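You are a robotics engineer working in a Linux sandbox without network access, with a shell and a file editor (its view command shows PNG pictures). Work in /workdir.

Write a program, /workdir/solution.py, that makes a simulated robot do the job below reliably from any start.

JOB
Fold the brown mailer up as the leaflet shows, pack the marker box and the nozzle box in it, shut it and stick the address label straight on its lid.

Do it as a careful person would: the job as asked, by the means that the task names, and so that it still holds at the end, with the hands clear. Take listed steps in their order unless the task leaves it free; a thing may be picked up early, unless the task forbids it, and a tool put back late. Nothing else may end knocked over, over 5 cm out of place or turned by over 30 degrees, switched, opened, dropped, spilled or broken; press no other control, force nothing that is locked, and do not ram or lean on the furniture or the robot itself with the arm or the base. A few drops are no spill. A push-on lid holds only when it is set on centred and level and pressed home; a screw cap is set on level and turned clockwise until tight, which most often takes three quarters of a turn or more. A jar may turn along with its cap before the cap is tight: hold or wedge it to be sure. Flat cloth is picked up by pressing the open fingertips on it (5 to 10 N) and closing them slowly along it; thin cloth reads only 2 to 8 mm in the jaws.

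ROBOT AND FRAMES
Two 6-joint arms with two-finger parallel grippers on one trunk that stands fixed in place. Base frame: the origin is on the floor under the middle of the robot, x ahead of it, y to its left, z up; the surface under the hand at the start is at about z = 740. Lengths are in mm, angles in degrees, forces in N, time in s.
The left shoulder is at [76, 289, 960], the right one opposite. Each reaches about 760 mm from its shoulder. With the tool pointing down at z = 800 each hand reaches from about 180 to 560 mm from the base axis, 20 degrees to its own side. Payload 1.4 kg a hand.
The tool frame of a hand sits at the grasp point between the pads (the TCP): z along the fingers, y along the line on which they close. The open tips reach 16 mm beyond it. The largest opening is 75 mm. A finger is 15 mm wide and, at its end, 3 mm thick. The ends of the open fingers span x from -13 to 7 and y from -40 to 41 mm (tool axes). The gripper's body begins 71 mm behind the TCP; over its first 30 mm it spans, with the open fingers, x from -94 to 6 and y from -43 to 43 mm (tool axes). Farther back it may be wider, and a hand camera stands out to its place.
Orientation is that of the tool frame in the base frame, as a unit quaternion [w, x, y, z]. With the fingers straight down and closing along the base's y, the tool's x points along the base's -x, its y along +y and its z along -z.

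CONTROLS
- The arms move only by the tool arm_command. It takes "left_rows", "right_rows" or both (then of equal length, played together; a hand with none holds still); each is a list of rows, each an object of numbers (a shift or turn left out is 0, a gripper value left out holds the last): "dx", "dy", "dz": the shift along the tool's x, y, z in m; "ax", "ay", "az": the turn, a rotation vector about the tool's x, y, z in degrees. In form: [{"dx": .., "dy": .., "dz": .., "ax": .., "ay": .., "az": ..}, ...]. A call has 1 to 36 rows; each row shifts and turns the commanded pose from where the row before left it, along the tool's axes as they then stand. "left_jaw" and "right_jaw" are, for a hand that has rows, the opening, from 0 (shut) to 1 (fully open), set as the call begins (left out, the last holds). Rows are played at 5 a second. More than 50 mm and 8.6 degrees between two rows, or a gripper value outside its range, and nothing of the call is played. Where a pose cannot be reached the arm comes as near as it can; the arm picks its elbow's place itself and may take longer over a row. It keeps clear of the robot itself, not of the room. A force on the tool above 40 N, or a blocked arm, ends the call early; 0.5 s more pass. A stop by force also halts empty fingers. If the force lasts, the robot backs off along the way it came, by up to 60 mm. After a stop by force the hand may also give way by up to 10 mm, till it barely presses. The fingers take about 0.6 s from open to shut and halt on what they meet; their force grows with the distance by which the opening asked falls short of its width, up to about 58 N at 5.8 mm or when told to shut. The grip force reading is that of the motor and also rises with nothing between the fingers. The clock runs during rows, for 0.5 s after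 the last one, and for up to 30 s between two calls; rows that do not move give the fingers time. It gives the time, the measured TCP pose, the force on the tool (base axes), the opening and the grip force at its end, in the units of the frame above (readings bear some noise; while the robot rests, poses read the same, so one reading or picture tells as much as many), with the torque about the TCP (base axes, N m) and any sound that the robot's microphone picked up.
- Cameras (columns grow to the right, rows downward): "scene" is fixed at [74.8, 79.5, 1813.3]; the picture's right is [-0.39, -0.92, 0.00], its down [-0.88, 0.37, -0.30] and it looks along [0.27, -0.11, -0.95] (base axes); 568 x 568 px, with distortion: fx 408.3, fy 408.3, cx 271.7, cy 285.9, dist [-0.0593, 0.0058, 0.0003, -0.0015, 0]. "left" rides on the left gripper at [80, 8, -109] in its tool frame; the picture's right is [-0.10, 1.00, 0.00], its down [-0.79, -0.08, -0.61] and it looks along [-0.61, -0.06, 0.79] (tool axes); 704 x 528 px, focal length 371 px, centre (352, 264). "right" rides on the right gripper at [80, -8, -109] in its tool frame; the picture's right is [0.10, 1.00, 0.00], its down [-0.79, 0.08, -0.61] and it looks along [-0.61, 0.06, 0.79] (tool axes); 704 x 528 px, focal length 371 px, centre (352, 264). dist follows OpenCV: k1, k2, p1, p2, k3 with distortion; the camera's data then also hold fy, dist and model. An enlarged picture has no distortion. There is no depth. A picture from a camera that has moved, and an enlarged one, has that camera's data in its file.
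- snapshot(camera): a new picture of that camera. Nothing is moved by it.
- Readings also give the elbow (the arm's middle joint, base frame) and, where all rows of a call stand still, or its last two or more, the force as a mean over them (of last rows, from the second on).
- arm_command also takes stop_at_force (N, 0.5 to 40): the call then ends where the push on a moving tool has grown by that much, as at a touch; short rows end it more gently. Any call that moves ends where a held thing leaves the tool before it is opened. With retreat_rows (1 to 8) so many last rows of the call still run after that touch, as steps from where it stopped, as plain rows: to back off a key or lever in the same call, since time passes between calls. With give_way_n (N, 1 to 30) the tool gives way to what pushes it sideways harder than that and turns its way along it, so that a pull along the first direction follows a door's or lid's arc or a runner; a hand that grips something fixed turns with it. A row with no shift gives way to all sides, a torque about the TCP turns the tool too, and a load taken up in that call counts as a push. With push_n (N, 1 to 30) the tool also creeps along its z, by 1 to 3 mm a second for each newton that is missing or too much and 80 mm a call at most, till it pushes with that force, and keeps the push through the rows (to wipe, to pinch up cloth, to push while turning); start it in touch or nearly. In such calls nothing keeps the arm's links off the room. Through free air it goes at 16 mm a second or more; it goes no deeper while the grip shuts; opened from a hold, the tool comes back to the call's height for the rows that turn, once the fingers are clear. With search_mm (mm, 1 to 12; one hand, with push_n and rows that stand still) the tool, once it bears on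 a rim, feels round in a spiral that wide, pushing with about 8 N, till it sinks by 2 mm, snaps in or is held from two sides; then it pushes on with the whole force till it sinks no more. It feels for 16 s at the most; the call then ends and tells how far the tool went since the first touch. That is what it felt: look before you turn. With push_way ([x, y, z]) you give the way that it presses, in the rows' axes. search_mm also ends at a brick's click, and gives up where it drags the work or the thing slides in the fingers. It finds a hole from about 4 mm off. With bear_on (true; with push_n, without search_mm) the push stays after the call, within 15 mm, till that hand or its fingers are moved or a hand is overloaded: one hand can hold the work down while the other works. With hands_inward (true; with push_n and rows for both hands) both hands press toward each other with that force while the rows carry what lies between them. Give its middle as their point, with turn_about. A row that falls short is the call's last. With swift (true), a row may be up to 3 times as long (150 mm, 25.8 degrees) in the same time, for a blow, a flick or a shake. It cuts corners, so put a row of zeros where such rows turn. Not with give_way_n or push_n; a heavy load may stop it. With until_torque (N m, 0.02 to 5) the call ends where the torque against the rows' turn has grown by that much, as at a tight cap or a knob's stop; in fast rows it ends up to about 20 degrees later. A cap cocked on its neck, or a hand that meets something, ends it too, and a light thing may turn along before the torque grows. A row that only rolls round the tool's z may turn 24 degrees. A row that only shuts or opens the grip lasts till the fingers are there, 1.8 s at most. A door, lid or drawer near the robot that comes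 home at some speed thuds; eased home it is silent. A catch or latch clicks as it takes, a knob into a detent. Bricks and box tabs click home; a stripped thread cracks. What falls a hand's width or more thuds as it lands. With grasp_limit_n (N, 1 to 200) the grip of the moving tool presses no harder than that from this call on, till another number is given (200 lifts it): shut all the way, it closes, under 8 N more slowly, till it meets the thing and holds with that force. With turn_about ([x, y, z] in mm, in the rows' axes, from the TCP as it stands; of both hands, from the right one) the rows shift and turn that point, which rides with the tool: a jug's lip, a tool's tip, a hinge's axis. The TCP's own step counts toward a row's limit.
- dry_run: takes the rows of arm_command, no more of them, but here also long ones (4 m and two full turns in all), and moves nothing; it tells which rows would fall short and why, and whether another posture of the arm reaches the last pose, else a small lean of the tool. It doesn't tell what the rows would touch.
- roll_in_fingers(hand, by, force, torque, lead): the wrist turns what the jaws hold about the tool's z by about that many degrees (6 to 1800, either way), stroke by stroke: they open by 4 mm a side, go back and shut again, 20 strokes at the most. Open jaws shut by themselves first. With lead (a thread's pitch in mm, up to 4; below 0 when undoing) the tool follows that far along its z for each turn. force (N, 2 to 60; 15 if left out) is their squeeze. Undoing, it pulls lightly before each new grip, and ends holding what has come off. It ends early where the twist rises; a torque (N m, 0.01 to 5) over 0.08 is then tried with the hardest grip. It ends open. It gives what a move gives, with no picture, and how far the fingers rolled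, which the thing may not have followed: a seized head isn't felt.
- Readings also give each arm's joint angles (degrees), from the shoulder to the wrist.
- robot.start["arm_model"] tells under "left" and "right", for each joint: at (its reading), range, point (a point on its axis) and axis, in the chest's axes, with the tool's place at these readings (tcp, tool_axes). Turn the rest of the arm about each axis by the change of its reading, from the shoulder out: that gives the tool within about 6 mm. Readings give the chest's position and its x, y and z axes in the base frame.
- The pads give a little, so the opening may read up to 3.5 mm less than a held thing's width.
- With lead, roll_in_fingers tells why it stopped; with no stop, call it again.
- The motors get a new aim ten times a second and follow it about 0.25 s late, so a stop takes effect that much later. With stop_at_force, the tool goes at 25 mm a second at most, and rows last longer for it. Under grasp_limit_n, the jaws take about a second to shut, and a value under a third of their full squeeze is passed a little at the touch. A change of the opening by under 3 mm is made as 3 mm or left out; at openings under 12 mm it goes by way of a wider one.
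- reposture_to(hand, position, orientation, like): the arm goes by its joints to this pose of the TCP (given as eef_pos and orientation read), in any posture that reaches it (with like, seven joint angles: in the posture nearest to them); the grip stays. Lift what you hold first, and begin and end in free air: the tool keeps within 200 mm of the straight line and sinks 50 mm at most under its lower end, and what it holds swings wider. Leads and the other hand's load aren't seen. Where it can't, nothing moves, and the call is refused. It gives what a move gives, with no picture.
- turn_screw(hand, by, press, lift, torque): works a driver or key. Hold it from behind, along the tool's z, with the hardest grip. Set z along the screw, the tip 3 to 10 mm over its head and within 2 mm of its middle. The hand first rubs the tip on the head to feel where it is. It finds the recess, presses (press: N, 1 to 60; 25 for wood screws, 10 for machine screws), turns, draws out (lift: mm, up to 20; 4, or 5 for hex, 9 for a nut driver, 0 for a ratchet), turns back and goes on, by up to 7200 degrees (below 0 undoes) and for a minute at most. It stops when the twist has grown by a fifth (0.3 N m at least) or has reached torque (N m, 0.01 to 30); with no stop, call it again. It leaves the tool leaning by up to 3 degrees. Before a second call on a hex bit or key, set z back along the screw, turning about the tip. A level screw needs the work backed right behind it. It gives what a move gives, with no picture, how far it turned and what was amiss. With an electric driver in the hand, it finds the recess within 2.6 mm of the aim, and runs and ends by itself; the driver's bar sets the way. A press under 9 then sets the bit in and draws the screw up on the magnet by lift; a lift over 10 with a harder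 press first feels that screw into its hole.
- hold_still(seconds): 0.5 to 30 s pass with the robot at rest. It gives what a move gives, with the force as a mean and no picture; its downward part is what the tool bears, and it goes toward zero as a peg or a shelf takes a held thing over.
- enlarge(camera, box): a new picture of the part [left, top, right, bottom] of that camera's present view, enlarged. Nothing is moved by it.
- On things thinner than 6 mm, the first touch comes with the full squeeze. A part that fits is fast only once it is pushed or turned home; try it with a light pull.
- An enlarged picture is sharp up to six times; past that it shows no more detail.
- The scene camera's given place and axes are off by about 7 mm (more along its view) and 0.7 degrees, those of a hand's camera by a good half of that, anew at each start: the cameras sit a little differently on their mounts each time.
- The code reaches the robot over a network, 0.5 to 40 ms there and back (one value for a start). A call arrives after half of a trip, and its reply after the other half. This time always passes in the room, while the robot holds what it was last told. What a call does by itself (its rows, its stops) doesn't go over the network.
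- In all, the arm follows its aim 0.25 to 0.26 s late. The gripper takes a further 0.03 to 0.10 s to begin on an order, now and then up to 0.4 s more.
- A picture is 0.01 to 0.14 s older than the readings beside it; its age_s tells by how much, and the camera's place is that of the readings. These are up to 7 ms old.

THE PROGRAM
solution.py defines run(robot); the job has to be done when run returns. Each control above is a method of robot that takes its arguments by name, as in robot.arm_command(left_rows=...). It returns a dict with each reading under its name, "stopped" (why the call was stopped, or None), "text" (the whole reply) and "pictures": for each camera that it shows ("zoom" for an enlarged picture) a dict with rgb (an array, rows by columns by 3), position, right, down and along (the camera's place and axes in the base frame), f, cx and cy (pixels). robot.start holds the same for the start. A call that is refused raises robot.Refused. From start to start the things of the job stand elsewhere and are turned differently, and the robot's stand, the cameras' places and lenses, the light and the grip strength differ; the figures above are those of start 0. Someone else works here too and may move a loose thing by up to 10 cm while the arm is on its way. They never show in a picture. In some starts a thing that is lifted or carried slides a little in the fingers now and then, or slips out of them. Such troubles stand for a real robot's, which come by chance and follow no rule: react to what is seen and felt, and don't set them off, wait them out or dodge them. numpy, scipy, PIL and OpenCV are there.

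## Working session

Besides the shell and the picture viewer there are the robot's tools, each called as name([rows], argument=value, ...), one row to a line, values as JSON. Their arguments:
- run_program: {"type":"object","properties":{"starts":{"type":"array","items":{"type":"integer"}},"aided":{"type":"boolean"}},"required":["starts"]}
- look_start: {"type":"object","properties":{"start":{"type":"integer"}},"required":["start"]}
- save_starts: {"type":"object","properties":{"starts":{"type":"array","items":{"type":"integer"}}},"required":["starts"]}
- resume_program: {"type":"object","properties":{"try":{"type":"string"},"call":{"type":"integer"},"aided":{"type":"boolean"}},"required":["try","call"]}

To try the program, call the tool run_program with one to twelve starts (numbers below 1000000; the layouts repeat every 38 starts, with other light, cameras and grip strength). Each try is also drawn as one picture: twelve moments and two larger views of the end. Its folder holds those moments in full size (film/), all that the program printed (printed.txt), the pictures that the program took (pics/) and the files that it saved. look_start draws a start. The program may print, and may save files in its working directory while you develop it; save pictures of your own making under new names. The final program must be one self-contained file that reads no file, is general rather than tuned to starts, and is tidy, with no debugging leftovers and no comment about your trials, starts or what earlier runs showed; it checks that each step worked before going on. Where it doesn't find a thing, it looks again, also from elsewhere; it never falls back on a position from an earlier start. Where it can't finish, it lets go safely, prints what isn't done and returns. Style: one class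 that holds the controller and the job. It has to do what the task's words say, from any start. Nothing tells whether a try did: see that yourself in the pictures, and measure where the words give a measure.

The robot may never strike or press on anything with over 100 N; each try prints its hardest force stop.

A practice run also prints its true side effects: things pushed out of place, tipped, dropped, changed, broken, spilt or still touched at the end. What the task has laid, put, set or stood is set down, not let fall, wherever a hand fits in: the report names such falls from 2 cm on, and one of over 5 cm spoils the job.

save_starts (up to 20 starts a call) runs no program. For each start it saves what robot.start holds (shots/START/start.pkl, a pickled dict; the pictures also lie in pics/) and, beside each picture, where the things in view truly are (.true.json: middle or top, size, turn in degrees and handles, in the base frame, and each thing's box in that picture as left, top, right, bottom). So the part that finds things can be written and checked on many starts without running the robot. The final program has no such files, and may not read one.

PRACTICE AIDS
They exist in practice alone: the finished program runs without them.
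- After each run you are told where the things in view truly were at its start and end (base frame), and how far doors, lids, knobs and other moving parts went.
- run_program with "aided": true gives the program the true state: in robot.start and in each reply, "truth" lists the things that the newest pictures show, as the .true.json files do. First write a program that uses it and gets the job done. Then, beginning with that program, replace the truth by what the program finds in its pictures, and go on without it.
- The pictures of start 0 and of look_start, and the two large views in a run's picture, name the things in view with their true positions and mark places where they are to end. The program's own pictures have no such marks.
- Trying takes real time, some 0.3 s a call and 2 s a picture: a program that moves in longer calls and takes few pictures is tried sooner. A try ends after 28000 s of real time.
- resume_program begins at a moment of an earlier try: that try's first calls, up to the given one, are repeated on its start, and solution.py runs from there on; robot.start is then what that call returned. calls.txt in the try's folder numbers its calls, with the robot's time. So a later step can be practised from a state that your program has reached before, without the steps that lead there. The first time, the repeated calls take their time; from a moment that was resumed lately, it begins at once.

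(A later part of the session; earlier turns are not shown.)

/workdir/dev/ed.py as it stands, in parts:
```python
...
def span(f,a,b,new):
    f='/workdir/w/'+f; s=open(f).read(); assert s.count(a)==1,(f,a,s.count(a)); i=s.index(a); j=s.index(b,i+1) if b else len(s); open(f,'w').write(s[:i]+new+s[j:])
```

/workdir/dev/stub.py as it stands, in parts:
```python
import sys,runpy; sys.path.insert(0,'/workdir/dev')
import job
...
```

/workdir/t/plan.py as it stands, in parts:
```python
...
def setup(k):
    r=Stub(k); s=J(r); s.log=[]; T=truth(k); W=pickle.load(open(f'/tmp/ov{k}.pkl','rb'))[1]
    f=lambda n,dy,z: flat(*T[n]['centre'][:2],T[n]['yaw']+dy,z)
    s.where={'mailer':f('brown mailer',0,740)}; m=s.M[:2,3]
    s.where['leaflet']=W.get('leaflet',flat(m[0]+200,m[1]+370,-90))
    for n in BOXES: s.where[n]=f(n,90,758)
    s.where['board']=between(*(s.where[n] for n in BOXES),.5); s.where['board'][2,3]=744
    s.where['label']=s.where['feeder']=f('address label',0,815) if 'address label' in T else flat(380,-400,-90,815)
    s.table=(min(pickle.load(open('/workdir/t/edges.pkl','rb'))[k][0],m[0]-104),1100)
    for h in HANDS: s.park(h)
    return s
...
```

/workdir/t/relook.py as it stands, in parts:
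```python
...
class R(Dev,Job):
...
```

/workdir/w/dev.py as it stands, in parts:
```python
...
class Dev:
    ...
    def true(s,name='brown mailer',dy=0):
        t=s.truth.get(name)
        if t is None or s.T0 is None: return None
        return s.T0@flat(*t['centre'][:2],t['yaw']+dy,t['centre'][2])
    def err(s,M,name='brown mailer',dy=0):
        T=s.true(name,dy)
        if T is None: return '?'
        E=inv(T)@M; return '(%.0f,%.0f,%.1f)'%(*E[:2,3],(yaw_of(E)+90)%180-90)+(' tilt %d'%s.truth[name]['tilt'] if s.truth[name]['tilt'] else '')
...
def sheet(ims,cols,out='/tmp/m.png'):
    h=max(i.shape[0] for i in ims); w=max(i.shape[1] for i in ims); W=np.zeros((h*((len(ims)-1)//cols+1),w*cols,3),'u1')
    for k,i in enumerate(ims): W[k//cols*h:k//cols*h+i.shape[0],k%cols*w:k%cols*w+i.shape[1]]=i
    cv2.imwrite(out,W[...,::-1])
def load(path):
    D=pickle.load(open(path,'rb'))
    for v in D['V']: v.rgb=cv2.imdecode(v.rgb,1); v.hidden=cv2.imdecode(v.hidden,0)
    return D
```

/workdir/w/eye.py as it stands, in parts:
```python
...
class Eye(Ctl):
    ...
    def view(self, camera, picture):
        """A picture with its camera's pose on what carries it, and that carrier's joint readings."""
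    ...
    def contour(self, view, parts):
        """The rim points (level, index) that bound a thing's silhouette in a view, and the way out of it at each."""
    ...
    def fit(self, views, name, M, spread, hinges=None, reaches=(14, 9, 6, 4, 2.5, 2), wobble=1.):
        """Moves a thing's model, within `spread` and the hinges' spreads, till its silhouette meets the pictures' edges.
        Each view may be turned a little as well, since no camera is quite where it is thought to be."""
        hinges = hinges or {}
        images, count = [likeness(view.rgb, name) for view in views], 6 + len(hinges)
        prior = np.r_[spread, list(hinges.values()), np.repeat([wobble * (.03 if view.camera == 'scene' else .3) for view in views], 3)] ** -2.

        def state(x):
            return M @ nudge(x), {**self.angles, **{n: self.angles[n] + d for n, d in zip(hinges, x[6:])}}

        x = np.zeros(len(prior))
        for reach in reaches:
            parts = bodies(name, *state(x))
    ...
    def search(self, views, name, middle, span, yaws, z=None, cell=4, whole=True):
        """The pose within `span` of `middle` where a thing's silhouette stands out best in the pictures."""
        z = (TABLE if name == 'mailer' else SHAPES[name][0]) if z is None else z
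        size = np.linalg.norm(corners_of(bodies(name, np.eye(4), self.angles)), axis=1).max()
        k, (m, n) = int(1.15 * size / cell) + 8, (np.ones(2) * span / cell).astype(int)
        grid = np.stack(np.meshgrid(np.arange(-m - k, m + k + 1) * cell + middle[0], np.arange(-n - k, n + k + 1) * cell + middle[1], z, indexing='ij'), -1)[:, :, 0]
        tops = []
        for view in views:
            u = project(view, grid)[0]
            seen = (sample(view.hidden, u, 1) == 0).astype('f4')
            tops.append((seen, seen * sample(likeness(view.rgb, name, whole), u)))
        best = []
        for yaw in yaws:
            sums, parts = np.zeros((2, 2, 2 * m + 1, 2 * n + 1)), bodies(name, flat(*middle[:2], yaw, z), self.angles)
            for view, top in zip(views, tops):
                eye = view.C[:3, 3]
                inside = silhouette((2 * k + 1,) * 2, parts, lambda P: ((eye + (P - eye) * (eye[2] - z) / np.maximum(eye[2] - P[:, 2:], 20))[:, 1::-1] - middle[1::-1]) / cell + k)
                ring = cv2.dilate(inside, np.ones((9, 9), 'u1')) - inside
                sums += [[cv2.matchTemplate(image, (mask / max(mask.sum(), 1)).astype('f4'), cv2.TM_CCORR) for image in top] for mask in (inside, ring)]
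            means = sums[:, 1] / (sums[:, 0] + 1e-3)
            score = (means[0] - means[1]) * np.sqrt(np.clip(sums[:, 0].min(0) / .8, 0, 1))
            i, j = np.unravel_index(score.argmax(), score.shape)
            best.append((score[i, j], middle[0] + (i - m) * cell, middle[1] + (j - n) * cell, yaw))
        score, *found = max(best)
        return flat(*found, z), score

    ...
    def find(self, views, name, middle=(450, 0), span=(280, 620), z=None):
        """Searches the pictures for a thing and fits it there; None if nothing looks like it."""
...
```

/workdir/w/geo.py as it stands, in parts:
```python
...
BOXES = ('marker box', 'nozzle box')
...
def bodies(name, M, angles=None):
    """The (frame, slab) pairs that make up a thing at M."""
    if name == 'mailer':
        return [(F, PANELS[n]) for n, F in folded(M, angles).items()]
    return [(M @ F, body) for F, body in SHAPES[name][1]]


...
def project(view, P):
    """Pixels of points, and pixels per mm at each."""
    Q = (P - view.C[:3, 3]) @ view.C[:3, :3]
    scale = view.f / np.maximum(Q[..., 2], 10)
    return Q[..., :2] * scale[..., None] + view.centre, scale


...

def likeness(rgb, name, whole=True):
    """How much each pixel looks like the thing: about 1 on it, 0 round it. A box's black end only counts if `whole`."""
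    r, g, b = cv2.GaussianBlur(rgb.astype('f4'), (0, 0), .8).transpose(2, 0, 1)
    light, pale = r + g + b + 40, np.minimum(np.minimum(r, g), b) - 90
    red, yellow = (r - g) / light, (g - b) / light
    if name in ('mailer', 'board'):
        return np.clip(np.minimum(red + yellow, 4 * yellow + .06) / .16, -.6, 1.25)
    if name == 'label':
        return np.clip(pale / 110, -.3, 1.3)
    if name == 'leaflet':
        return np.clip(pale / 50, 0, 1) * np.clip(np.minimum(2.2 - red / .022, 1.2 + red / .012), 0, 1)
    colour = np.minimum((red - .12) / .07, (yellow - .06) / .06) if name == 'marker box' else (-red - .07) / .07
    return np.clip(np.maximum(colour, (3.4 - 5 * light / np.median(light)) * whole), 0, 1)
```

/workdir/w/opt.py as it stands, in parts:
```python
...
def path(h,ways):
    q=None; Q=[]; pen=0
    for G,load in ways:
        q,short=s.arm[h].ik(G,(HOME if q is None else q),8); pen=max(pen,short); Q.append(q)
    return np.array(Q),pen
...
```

```bash
cd /workdir; cat w/dev.py; cat t/log.sh; cat dev/ed.py; ls t runs | tr '\n' ' '
```

```text
import os, pickle, sys, time, traceback
from geo import *
np.set_printoptions(precision=1,suppress=True,linewidth=170)
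def short(n): return ''.join(w[0] for w in n.split()) if 'wing' not in n and n!='lid' else n.replace('left ','l').replace('right ','r')
class Dev:
    peeled=None; shifted=False; n=0; truth={}; T0=None; tries=2; limit=1500; verbose=False; until=None
    def log(s,*a):
        if not s.dry:
            with open('log.txt','a') as f: print(*a,file=f)
    def call(s,name,**k):
        try: r=super().call(name,**k)
        except Exception as e: s.n+=1; s.log('  REFUSED',s.n,name,str(e)[:200]); raise
        s.n+=1
        extra=[l for l in r.get('text','').split('\n') if not l.startswith(('time','left_','right_','chest','left joints','right joints','stops so far'))]
        if extra and name in('arm_command','hold_still','reposture_to'): s.log('  >>',s.n,' | '.join(extra)[:200])
        if name in('snapshot','enlarge'): s.truth={**s.truth,**{t['name'].replace('brown mailer ','').replace('lid wing','wing'):t for t in r.get('truth',[])}}
        return r
    def true(s,name='brown mailer',dy=0):
        t=s.truth.get(name)
        if t is None or s.T0 is None: return None
        return s.T0@flat(*t['centre'][:2],t['yaw']+dy,t['centre'][2])
    def err(s,M,name='brown mailer',dy=0):
        T=s.true(name,dy)
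        if T is None: return '?'
        E=inv(T)@M; return '(%.0f,%.0f,%.1f)'%(*E[:2,3],(yaw_of(E)+90)%180-90)+(' tilt %d'%s.truth[name]['tilt'] if s.truth[name]['tilt'] else '')
    def views(s,name,*a,**k):
        s.V=super().views(name,*a,**k); return s.V
    def fit(s,*a,**k):
        f=super().fit(*a,**k); s.fits=getattr(s,'fits',[])[-3:]+['%.2f/%d'%(f.share,f.met)]; return f
    def keep(s,tag,name=None):
        os.makedirs('ov',exist_ok=True)
        if s.V: cv2.imwrite(f'ov/{s.n}.jpg',np.hstack([overlay(s,v,name,size=400,tag=f'{s.n} {tag} {v.camera}') for v in s.V])[...,::-1])
        V=[SimpleNamespace(**{**vars(v),'rgb':cv2.imencode('.jpg',v.rgb,[1,95])[1],'hidden':cv2.imencode('.png',v.hidden)[1]}) for v in s.V]
        pickle.dump(dict(V=V,truth=s.truth,T0=s.T0,before=s.before,where=s.where,angles=s.angles,tag=tag),open(f'ov/{s.n}.pkl','wb'))
    def look(s,*hinges):
        if s.dry: return 0
        s.truth={}; s.fits=[]; s.before=(dict(s.where),dict(s.angles),hinges); t=time.process_time(); d=super().look(*hinges); tag=sys._getframe(1).f_code.co_name
        if tag=='verify': tag=sys._getframe(2).f_code.co_name
        A=' '.join('%s %d/%d'%(short(n),s.angles[n],t['now']) for n,t in s.truth.items() if n in s.angles and 'now' in t and (n in hinges or abs(t['now']-s.angles[n])>5))
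        A+=''.join(' %s %d/?'%(short(n),s.angles[n]) for n in hinges if n not in s.truth)
        s.log('  look',s.n,tag,''.join(v.camera[0] for v in s.V),'moved %.0f'%d,'M(%d,%d,%d)'%(*s.M[:2,3],yaw_of(s.M)),'err',s.err(s.M),*s.fits,A,'%.1fs'%(time.process_time()-t)); s.keep(tag,'mailer'); return d
    def locate(s,name,cameras):
        if s.dry: return
        s.truth={}; s.fits=[]; s.before=(dict(s.where),dict(s.angles),())
        try: super().locate(name,cameras)
        finally:
            s.log('  locate',s.n,name,''.join(v.camera[0] for v in s.V),'moved %.0f %.0f'%gap(s.before[0][name],s.where[name]),'err',s.err(s.where[name],*(('address label',0) if name=='label' else (name,90))),*s.fits); s.keep('locate',name)
    def grip(s,h,*a,**k):
        w=super().grip(h,*a,**k)
        if a[0]==0 or s.spy: s.log('  grip',s.n,h[0],a[0],'->',w,s.peek(h) if sys._getframe(1).f_code.co_name in s.spy else '')
        return w
    spy=()
    def peek(s,h):
        if s.dry: return ''
        s.truth={}; c=corners_of(s.parts('mailer')); v=s.shoot('scene',put(s.M,np.array([[x,y,z] for x in(-150,150) for y in(-80,120) for z in(0,100)])))
        os.makedirs('pk',exist_ok=True); cv2.imwrite(f'pk/{s.n}.jpg',v.rgb[...,::-1])
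        A=' '.join('%s=%d'%(short(n),t['now']) for n,t in s.truth.items() if n in s.angles and 'now' in t and abs(t['now']-s.angles[n])>2.5)
        for d in HANDS:
            N=[f'{d} {n}' for n in('outer wall','wall top','inner wall')]
            if all(n in s.truth for n in N) and s.truth[N[2]]['now']>60:
                a={n:s.truth[n]['now'] for n in N}; P=put(folded(np.eye(4),a)[N[2]],[SIDE[d]*230.7,0,MID]); A+=' [%.1f %.1f %.1f tab x%.1f z%.1f]'%(*a.values(),abs(P[0]),P[2])
        T=s.true(); 
        if T is None: return A
        E=inv(s.M)@T; return 'z%.1f | %s M(%.0f,%.0f,%.0f;%.1f,%d)'%(s.at(h)[2,3],A,*E[:2,3],E[2,3]-(inv(s.M)@s.T0@flat(400,0,0,741))[2,3],yaw_of(E),s.truth['brown mailer']['tilt'])
    def move(s,h,*a,**k):
        super().move(h,*a,**k)
        if s.verbose and not s.dry:
            f=sys._getframe(1); s.log('    ',s.n,f.f_code.co_name,f.f_lineno,h[0],'at',s.at(h)[:3,3],'lag',(s.meant(h)-s.at(h))[:3,3],'w',s.reading[h+'_width'],'lead %.1f'%np.abs(s.sent[h]-s.joints(h)).max(),s.peek(h) if f.f_code.co_name in s.spy else '')
    def calibrate(s):
        super().calibrate(); t=s.truth.get('brown mailer')
        if t: s.T0=s.M@inv(flat(*t['centre'][:2],t['yaw']))
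        s.log('cal',s.n,'M',s.M[:2,3],round(yaw_of(s.M)),'table',np.array(s.table),'res',np.sort(np.linalg.norm(s.res[36:-8].reshape(-1,6),axis=1))[[-1,-2,-3,-10]],len(s.res[36:-8])//6,'tips',np.abs(s.res[-8:]).max().round(1))
    def adjust(s,*a):
        s.res=super().adjust(*a); return s.res
    def discover(s,*names,**k):
        s.V=[]; s.before=(dict(s.where),dict(s.angles),())
        try: super().discover(*names,**k)
        finally:
            s.log('discover',s.n,*[f"{short(n)} {s.where[n][:2,3].round()} {yaw_of(s.where[n]):.0f} "+(s.err(s.where[n],*(('address label',0) if n=='label' else (n,90))) if n in('label',*BOXES) else '') for n in names if n in s.where]); s.keep('discover')
    def find(s,views,*a,**k):
        s.V=views; return super().find(views,*a,**k)
    def arrange(s,*a):
        t0=time.process_time(); w=super().arrange(*a)
        s.log('  way',*[('(%d,%d,%d)'%(*x[:2,3],round(yaw_of(x))) if isinstance(x,np.ndarray) and x.ndim==2 else x) for x in w],'%.0fs'%(time.process_time()-t0)); return w
    def withdraw(s):
        e=sys.exc_info()[1]; super().withdraw()
    def expect(s,fact,trouble):
        if not fact: s.log('  !!',s.n,trouble)
        super().expect(fact,trouble)
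    def work(s):
        tries=[]
        while step:=next(s.steps(),None):
            s.mark(step[0])
            if time.time()-s.began>s.limit or (s.until and s.until in step[0]): s.log('STOP'); return
            tries.append((step[0],s.step(*step)))
            if tries.count(tries[-1])>=s.tries+(tries[-1][1] in('carry','drag')) and (next(s.steps(),None) or [0])[0]==step[0]: s.mark('GAVE UP'); return
        s.mark('DONE')
    def save(s):
        os.makedirs('st',exist_ok=True); pickle.dump({k:v for k,v in s.__dict__.items() if k not in('robot','V','reading')},open(f'st/{s.n}.pkl','wb'))
    def mark(s,tag): s.wait(.5); s.save(); s.log('==',s.n,tag,'t=%d real=%d cpu=%d'%(s.reading['time'],time.time()-s.began,time.process_time()))
    @classmethod
    def resume(c,robot,run,n):
        s=c.__new__(c); s.__dict__=pickle.load(open(f'/workdir/runs/{run}/st/{n}.pkl','rb')); s.robot=robot; s.reading=robot.start; s.began=time.time()
        for k in('tries','limit','verbose','until','spy'): s.__dict__.pop(k,None)
        return s
    @classmethod
    def main(c,robot,run=None,n=None):
        import contextlib
        if run: s=c.resume(robot,run,n)
        else: s=c(robot); s.began=time.time()
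        class Out:
            def write(o,t):
                if t.strip(): s.log('  PRINT',t.strip())
            def flush(o): pass
        with contextlib.redirect_stdout(Out()):
            try:
                if not run: s.prepare()
                s.work()
            except Exception: s.log(traceback.format_exc()[-900:])
def overlay(s,v,name=None,M=None,angles=None,size=None,tag=''):
    im=v.rgb.copy(); im[cv2.morphologyEx(v.hidden,cv2.MORPH_GRADIENT,np.ones((2,2),'u1'))>0]=(255,0,255)
    for nm in ([name] if name else s.where):
        if nm not in s.where: continue
        parts=bodies(nm,s.where[nm] if M is None else M,angles or s.angles); l,i,o=s.contour(v,parts)
        for u in project(v,rims_of(parts)[l,i])[0]: cv2.circle(im,(u*8).round().astype(int).tolist(),10,(0,255,0),-1,cv2.LINE_AA,3)
    if size: im=cv2.resize(im,(int(size*im.shape[1]/im.shape[0]),size),interpolation=cv2.INTER_AREA)
    cv2.putText(im,tag,(3,14),0,.5,(255,255,0),1); return im
def sheet(ims,cols,out='/tmp/m.png'):
    h=max(i.shape[0] for i in ims); w=max(i.shape[1] for i in ims); W=np.zeros((h*((len(ims)-1)//cols+1),w*cols,3),'u1')
    for k,i in enumerate(ims): W[k//cols*h:k//cols*h+i.shape[0],k%cols*w:k%cols*w+i.shape[1]]=i
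    cv2.imwrite(out,W[...,::-1])
def load(path):
    D=pickle.load(open(path,'rb'))
    for v in D['V']: v.rgb=cv2.imdecode(v.rgb,1); v.hidden=cv2.imdecode(v.hidden,0)
    return D
#!/bin/bash
r=$1; shift
for k in "$@"; do echo "--- $k"; grep -E "^==|way|!!|>>|PRINT|Error|look.*step|STOP|File|locate" runs/${r}_start$k/log.txt | awk '/^==/{printf "\n%s %s", $2, $(NF-2); next} {sub(/^ +/,""); sub(/look [0-9]+ step /,""); sub(/PRINT Trouble while trying to [a-z ]*:/,"T:"); printf " | %s", substr($0,1,130)}' | sed -e 's/ moved / mv/g' -e 's/ [0-9.]*s |/ |/g' -e 's/ [0-9.]*s$//'; echo; done
def sub(f,a,b):
    f='/workdir/w/'+f; s=open(f).read(); assert s.count(a)==1,(f,a,s.count(a)); open(f,'w').write(s.replace(a,b))
def span(f,a,b,new):
    f='/workdir/w/'+f; s=open(f).read(); assert s.count(a)==1,(f,a,s.count(a)); i=s.index(a); j=s.index(b,i+1) if b else len(s); open(f,'w').write(s[:i]+new+s[j:])
runs: 003_start1 004_start5 005_start35 005_start5 006_start5 007_start5 008_start6 009_start5 010_start5 011_start35 012_start35 013_start35 014_start35 015_start35 016_start35 017_start35 018_start35 019_start35 020_start35 021_start35 022_start35 023_start35 024_start35 025_start35 026_start35 027_start35 028_start35 029_start35 030_start35 031_start35 032_start35 033_start35 034_start35 035_start35 036_start35 037_start35 038_start35 039_start35 040_start35 041_start35 042_start35 043_start35 044_start35 045_start35 046_start35 047_start35 048_start35 049_start35 050_start35 051_start35 052_start35 053_start35 054_start35 055_start35 056_start35 057_start35 058_start35 059_start35 060_start19 060_start22 060_start32 060_start35 060_start4 060_start6 061_start0 061_start13 061_start19 061_start24 061_start35 061_start6 062_start0 063_start0 064_start0 064_start13 064_start24 064_start35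 064_start6 065_start0 065_start13 065_start24 065_start25 065_start35 066_start0 066_start13 066_start24 066_start25 066_start35 067_start13 068_start0 068_start1 068_start13 068_start19 068_start2 068_start24 068_start6 069_start13 070_start13 071_start13 072_start13 073_start13  t: a.py edges.pkl edges.py feas.py log.sh plan.py relook.py top.py why.py 
```

```bash
cd /workdir; awk '/^== 511/{p=1} p' runs/073_start13/log.txt | cut -c1-220 | head -60; ls runs/073_start13/ov | tail -20; cat t/relook.py
```

```text
== 511 pack the marker box t=812 real=593 cpu=11
  way pack marker box left (1, 10, 0, 0) 0s
  locate 513 marker box l moved 24 0 err (-25,-1,0.4) 0.98/64
     514 pack 16 l at [-384.8   80.4   38.6] lag [0.4 0.7 0.4] w 74.9 lead 0.9 
     515 pack 18 l at [-384.5   77.9   12. ] lag [0.1 3.2 2. ] w 74.9 lead 0.6 
  grip 516 l 0 -> 46.9 
     517 stow 43 l at [-194.2  -19.9   87.4] lag [1.8 2.7 1.8] w 46.9 lead 1.0 z87.4 | liw=91 [89.6 88.4 91.0 tab x85.7 z1.1] M(1,-0,0;-0.1,0)
  look 521 stow slr moved 1 M(393,94,-69) err (-2,0,0.0) 0.86/215  0.1s
     522 stow 45 l at [ -5.7 -12.1  87.4] lag [3.3 2.9 1.7] w 46.9 lead 1.3 z87.4 | liw=91 rwt=93 [89.6 88.4 91.0 tab x85.7 z1.1] M(2,-0,0;-0.0,0)
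     525 stow 48 l at [ -4.9 -12.3  82.3] lag [2.5 3.  1.9] w 46.9 lead 1.0 z82.3 | liw=91 rwt=93 [89.6 88.4 91.0 tab x85.7 z1.1] M(2,-0,0;-0.0,0)
     529 stow 50 l at [ 3.2 -2.  25.8] lag [ -5.6   2.8 -16.9] w 46.9 lead 3.8 z25.8 | liw=91 rwt=93 [89.6 88.4 91.0 tab x85.7 z1.1] [89.6 93.6 85.8 tab x85.7 z0.5] M(4,0,0;-0.0,0)
  grip 531 l 58.9 -> 58.9 z3.3 | liw=91 [89.6 88.3 91.1 tab x85.7 z1.2] M(2,-9,0;2.0,0)
     533 stow 52 l at [ -3.5 -10.8  87.7] lag [ 1.1 -0.5  1.4] w 58.9 lead 0.8 z87.7 | liw=91 rwt=93 [89.6 88.3 91.1 tab x85.7 z1.2] M(2,-9,0;2.0,0)
  !! 535 the marker box has moved
  locate 535 marker box l moved 28 23 err (-6,25,24.3) tilt 30 0.28/20
  PRINT Trouble while trying to pack the marker box: the marker box has moved.
  look 539 step slr moved 14 M(385,91,-67) err (-2,-0,0.6) 0.93/331  0.2s
discover 545 mb [424.  76.] -59 (-0,33,11.4) tilt 30
== 546 pack the marker box t=851 real=696 cpu=14
  !! 546 there is no place for the mailer
  PRINT Trouble while trying to pack the marker box: there is no place for the mailer.
  look 549 step slr moved 0 M(384,91,-67) err (-2,-0,0.6) 0.93/346  0.2s
== 550 pack the marker box t=854 real=706 cpu=16
  !! 550 there is no place for the mailer
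  PRINT Trouble while trying to pack the marker box: there is no place for the mailer.
  look 553 step slr moved 0 M(384,91,-67) err (-2,-0,0.6) 0.93/341  0.2s
== 554 GAVE UP t=857 real=715 cpu=18
454.jpg
454.pkl
459.jpg
459.pkl
510.jpg
510.pkl
513.jpg
513.pkl
521.jpg
521.pkl
535.jpg
535.pkl
539.jpg
539.pkl
545.jpg
545.pkl
549.jpg
549.pkl
553.jpg
553.pkl
# re-run look() offline on saved views: python t/relook.py run [n..]
import sys,glob; sys.path.insert(0,'/workdir/w')
from job import *
from dev import *
class R(Dev,Job):
    def views(s,*a,**k): s.truth=s.D['truth']; return s.V
    def keep(s,*a): pass
    def log(s,*a): print(*a)
def state(run,n):
    m=max([k for k in(int(f.split('/')[-1][:-4]) for f in glob.glob(f'/workdir/runs/{run}/st/*.pkl')) if k<=n] or [0])
    s=R.__new__(R); s.__dict__=pickle.load(open(f'/workdir/runs/{run}/st/{m}.pkl','rb')) if m else None
    s.D=D=load(f'/workdir/runs/{run}/ov/{n}.pkl'); s.V=D['V']; s.T0=D['T0']; s.where,s.angles=dict(D['before'][0]),dict(D['before'][1]); s.n=n; return s
if __name__=='__main__':
    run=sys.argv[1]; N=list(map(int,sys.argv[2:])) or sorted(int(f.split('/')[-1][:-4]) for f in glob.glob(f'/workdir/runs/{run}/ov/*.pkl'))
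    for n in N:
        if pickle.load(open(f'/workdir/runs/{run}/ov/{n}.pkl','rb'))['tag'] in('discover','locate'): continue
        s=state(run,n); s.look(*s.D['before'][2])
```

```bash
cd /workdir; cat dev/mont.py; timeout 60 python dev/mont.py 2 0.9 runs/073_start13/ov/513.jpg runs/073_start13/ov/535.jpg
```

```text
import sys
from PIL import Image, ImageDraw
import os
def mont(files,cols=3,scale=1.0,out='/tmp/m.png',crop=None):
    ims=[Image.open(f).convert('RGB') for f in files]
    if crop: ims=[i.crop(crop) for i in ims]
    ims=[i.resize((int(i.width*scale),int(i.height*scale)),Image.LANCZOS) for i in ims]
    w=max(i.width for i in ims);h=max(i.height for i in ims)
    W=Image.new('RGB',(w*min(cols,len(ims)),h*((len(ims)+cols-1)//cols)))
    for k,i in enumerate(ims):
        ImageDraw.Draw(i).text((3,3),os.path.basename(files[k])[:-4],fill=(255,255,0))
        W.paste(i,((k%cols)*w,(k//cols)*h))
    W.save(out)
if __name__=='__main__':
    mont(sys.argv[3:],int(sys.argv[1]),float(sys.argv[2]))
```

View /tmp/m.png

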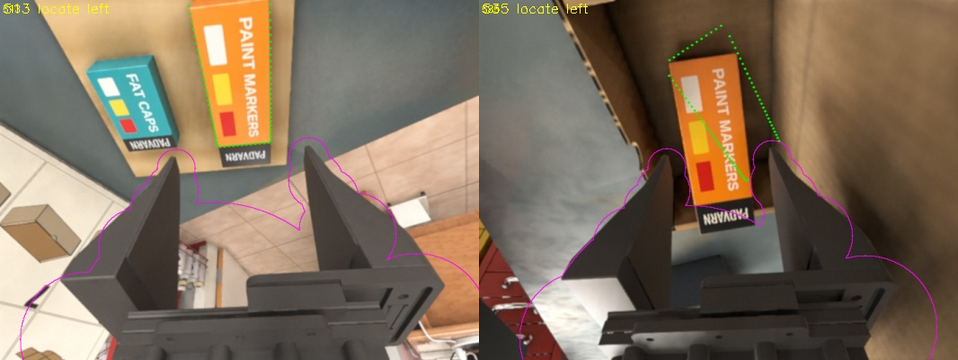

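```bash
cd /workdir; cat > /tmp/e1.py <<'EOF'
import sys; sys.path.insert(0,'/workdir/dev'); from ed import *
span('geo.py','def likeness(',None,'''def likeness(rgb, name, scale=0):
    """How much each pixel looks like the thing: about 1 on it, 0 round it. A box's black end counts if the pixels per mm are given."""
    r, g, b = cv2.GaussianBlur(rgb.astype('f4'), (0, 0), .8).transpose(2, 0, 1)
    light, pale = r + g + b + 40, np.minimum(np.minimum(r, g), b) - 90
    red, yellow = (r - g) / light, (g - b) / light
    if name in ('mailer', 'board'):
        return np.clip(np.minimum(red + yellow, 4 * yellow + .06) / .16, -.6, 1.25)
    if name == 'label':
        return np.clip(pale / 110, -.3, 1.3)
    if name == 'leaflet':
        return np.clip(pale / 50, 0, 1) * np.clip(np.minimum(2.2 - red / .022, 1.2 + red / .012), 0, 1)
    colour = np.minimum((red - .12) / .07, (yellow - .06) / .06) if name == 'marker box' else (-red - .07) / .07
    if not scale:
        return np.clip(colour, 0, 1)

    def closed(image, size):
        return cv2.morphologyEx(image, cv2.MORPH_CLOSE, np.ones((int(size * min(scale, 4)) | 1,) * 2, 'u1'))

    black = np.minimum((.88 - light / closed(light, 32)) / .25, (.13 - red - yellow) / .05)
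    return np.clip(np.maximum(colour, black), 0, 1)
''')
sub('eye.py',"images, count = [likeness(view.rgb, name) for view in views], 6 + len(hinges)","images, count = [likeness(view.rgb, name, project(view, M[:3, 3])[1]) for view in views], 6 + len(hinges)")
sub('eye.py',"likeness(view.rgb, name, whole), u)","likeness(view.rgb, name, whole * project(view, grid[m + k, n + k])[1]), u)")
EOF
python /tmp/e1.py
cat > t/box.py <<'EOF'
import sys,glob; sys.path.insert(0,'/workdir/w'); sys.path.insert(0,'/workdir/t')
from relook import *
ims=[]
for run in sorted(glob.glob('/workdir/runs/068_*'))+['/workdir/runs/073_start13']:
    run=run.split('/')[-1]
    for f in sorted(glob.glob(f'/workdir/runs/{run}/ov/*.pkl')):
        n=int(f.split('/')[-1][:-4]); D=pickle.load(open(f,'rb'))
        if D['tag'] not in('discover','locate') or D['T0'] is None or n==545: continue
        s=R.__new__(R); s.__dict__=pickle.load(open(sorted(glob.glob(f'/workdir/runs/{run}/st/*.pkl'))[0],'rb')); D=load(f); s.truth=D['truth']; s.T0=D['T0']; V=D['V']
        for name in BOXES:
            if name not in s.truth: continue
            T=s.true(name,90); out=[]
            if n!=535:
                M=s.find(V,name); out.append('all '+(s.err(M,name,90) if M is not None else 'None'))
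            for v in V:
                parts=bodies(name,T); c=len(s.contour(v,parts)[0])
                if c<40: continue
                M=s.find([v],name,T[:2,3],(45,45),T[2,3]) ; out.append(v.camera[0]+(s.err(M,name,90)+s.fits[-1] if M is not None else 'None'))
                u,sc=project(v,T[:3,3]); L=likeness(v.rgb,name,sc); w=int(95*sc)
                crop=lambda im: cv2.resize(cv2.getRectSubPix(im,(2*w,2*w),tuple(map(float,u))),(130,130),interpolation=cv2.INTER_AREA)
                if v.camera!='right' and len(ims)<400: ims+=[np.hstack([crop(v.rgb),crop(np.dstack([(L*255).astype('u1')]*3))])]
            print(run,n,name[:6],*out)
sheet(ims[::2][:24]+ims[-3:],5)
EOF
OPENBLAS_NUM_THREADS=1 timeout 500 python t/box.py
```

```text
068_start0 54 marker all (-1,-3,-0.2) s(-3,-8,-2.3)0.48/30 l(1,-0,-0.7)0.96/69 l(2,-1,-0.3)0.79/71
068_start0 54 nozzle all (-2,-2,-0.7) s(-5,-4,-0.2)0.38/22 l(-2,-0,-0.8)0.81/46 l(1,-1,-1.2)0.89/39
068_start1 53 marker all (-1,3,0.9) s(-2,3,0.9)0.81/54
068_start1 53 nozzle all (2,2,1.5) s(-3,0,-1.4)0.45/23
068_start13 54 marker all (0,-0,0.6) l(0,1,0.3)0.97/83 l(1,-2,0.8)0.94/85
068_start13 54 nozzle all (-1,-0,0.4) l(-1,2,-0.3)0.81/47 l(-0,-2,0.5)0.93/39
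068_start19 54 marker all (0,1,0.1) s(-1,2,-0.4)0.58/52 l(1,-2,1.3)0.75/51 r(12,29,-2.2)0.29/12 l(1,-1,-0.5)0.78/54
068_start19 54 nozzle all (1,1,0.2) s(-0,8,-2.3)0.47/27 l(2,-0,0.7)0.92/45 r(16,54,-7.6)0.59/24 l(2,0,-0.1)0.83/48
068_start2 54 marker all (3,0,-0.5) s(3,-0,-0.5)0.74/67 lNone lNone
068_start2 54 nozzle all (-1,2,-0.4) s(2,-0,-1.2)0.55/32 l(-1,4,-0.8)0.86/49
068_start24 54 marker all (2,1,0.4) s(1,1,0.2)0.73/36 l(2,3,0.1)0.63/37 l(4,-1,0.6)0.75/53
068_start24 54 nozzle all (3,1,1.1) l(4,-0,-0.3)0.91/53
068_start6 58 marker all (0,-3,0.3) s(-0,-2,0.5)0.70/63 l(-6,-5,0.0)0.71/41 l(-5,-3,0.4)0.82/64
068_start6 58 nozzle all (-2,-1,0.3) s(-2,-1,-0.1)0.84/49 l(-3,-5,-3.9)0.66/38 r(3,-12,1.2)0.77/41
073_start13 513 marker all (-16,-1,0.3) l(-16,-1,0.3)0.96/66
073_start13 513 nozzle all (2,-0,-0.0) l(2,-0,-0.0)0.96/53
073_start13 535 marker l(-3,1,-0.5) tilt 300.61/37
073_start13 535 nozzle
```

View /tmp/m.png

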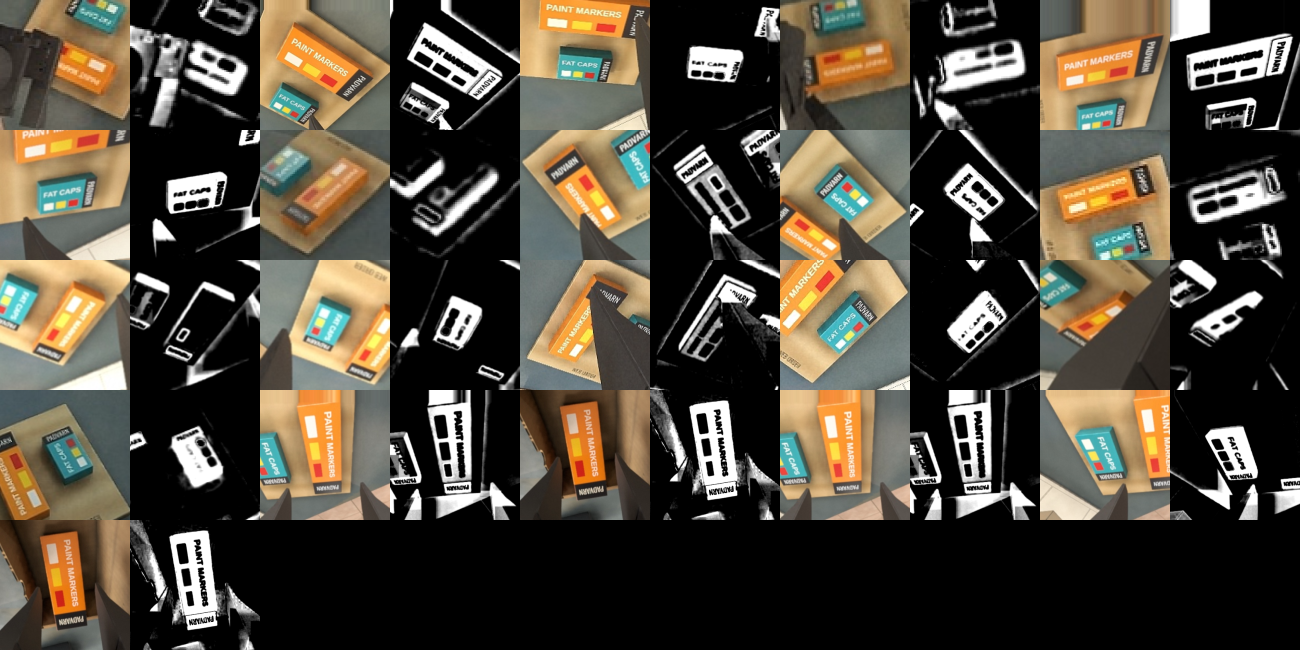

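```bash
cd /workdir; cat > /tmp/e1.py <<'EOF'
import sys; sys.path.insert(0,'/workdir/dev'); from ed import *
sub('geo.py',"""    colour = np.minimum((red - .12) / .07, (yellow - .06) / .06) if name == 'marker box' else (-red - .07) / .07
""","""    orange = np.min([(red + yellow - .21) / .07, (red - .09) / .04, (yellow - .06) / .06, (r - b - 70) / 30], 0)
    colour = orange if name == 'marker box' else (-red - .07) / .07
""")
sub('geo.py',"""    black = np.minimum((.88 - light / closed(light, 32)) / .25, (.13 - red - yellow) / .05)
    return np.clip(np.maximum(colour, black), 0, 1)""","""    black = np.minimum((.85 - light / closed(light, 32)) / .22, (.13 - red - yellow) / .05)
    return closed(np.clip(np.maximum(colour, black), 0, 1), 11)""")
EOF
python /tmp/e1.py; OPENBLAS_NUM_THREADS=1 timeout 500 python t/box.py
```

```text
068_start0 54 marker all (-1,-2,0.1) s(-5,-10,-0.6)0.53/32 l(-0,0,-0.0)0.96/70 l(-1,-1,-0.0)0.82/74
068_start0 54 nozzle all (-3,-3,-0.5) s(-6,-4,-2.9)0.52/30 l(-3,0,-0.5)0.81/46 l(-1,-1,-1.2)0.89/40
068_start1 53 marker all (-2,5,0.8) s(-4,5,0.5)0.60/41
068_start1 53 nozzle all (2,1,1.3) s(-1,4,-9.2)0.28/14
068_start13 54 marker all (-1,-0,0.7) l(-1,1,0.3)0.93/80 l(-0,-1,0.9)0.84/76
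068_start13 54 nozzle all (0,-0,0.8) l(-1,2,-0.0)0.84/49 l(-0,-2,0.4)0.81/34
068_start19 54 marker all (1,2,0.4) s(-1,3,0.2)0.63/57 l(2,-0,0.5)0.87/60 r(15,25,-8.4)0.48/21 l(2,-0,0.7)0.83/57
068_start19 54 nozzle all (1,1,0.6) s(-1,8,-2.4)0.43/25 l(1,-0,0.7)0.94/46 r(30,33,81.3)0.37/19 l(2,1,0.3)0.81/47
068_start2 54 marker all (1,-1,-1.2) s(1,-3,-0.6)0.52/47 l(-7,28,27.4)0.26/15 l(1,1,-0.3)0.73/61
068_start2 54 nozzle all (-0,2,-0.7) s(1,0,-0.4)0.67/39 l(-1,4,-0.4)0.86/49
068_start24 54 marker all (1,2,-0.0) s(-2,2,0.2)0.80/39 l(2,4,0.0)0.97/58 l(2,-0,-0.2)0.96/69
068_start24 54 nozzle all (3,1,0.8) l(4,-0,-0.3)0.90/52
068_start6 58 marker all (-2,-4,-0.1) s(-1,-4,-1.3)0.57/51 l(-6,-6,-0.2)0.71/41 l(-6,-4,0.0)0.83/64
068_start6 58 nozzle all (-2,-1,0.2) s(-2,-1,0.1)0.86/50 l(-3,-5,-2.9)0.76/44 r(10,-12,0.2)0.64/32
073_start13 513 marker all (-4,-1,0.3) l(-9,-1,0.3)0.82/60
073_start13 513 nozzle all (2,-1,-1.3) l(2,-1,-1.7)0.84/46
073_start13 535 marker l(-1,1,4.7) tilt 300.53/31
073_start13 535 nozzle
```

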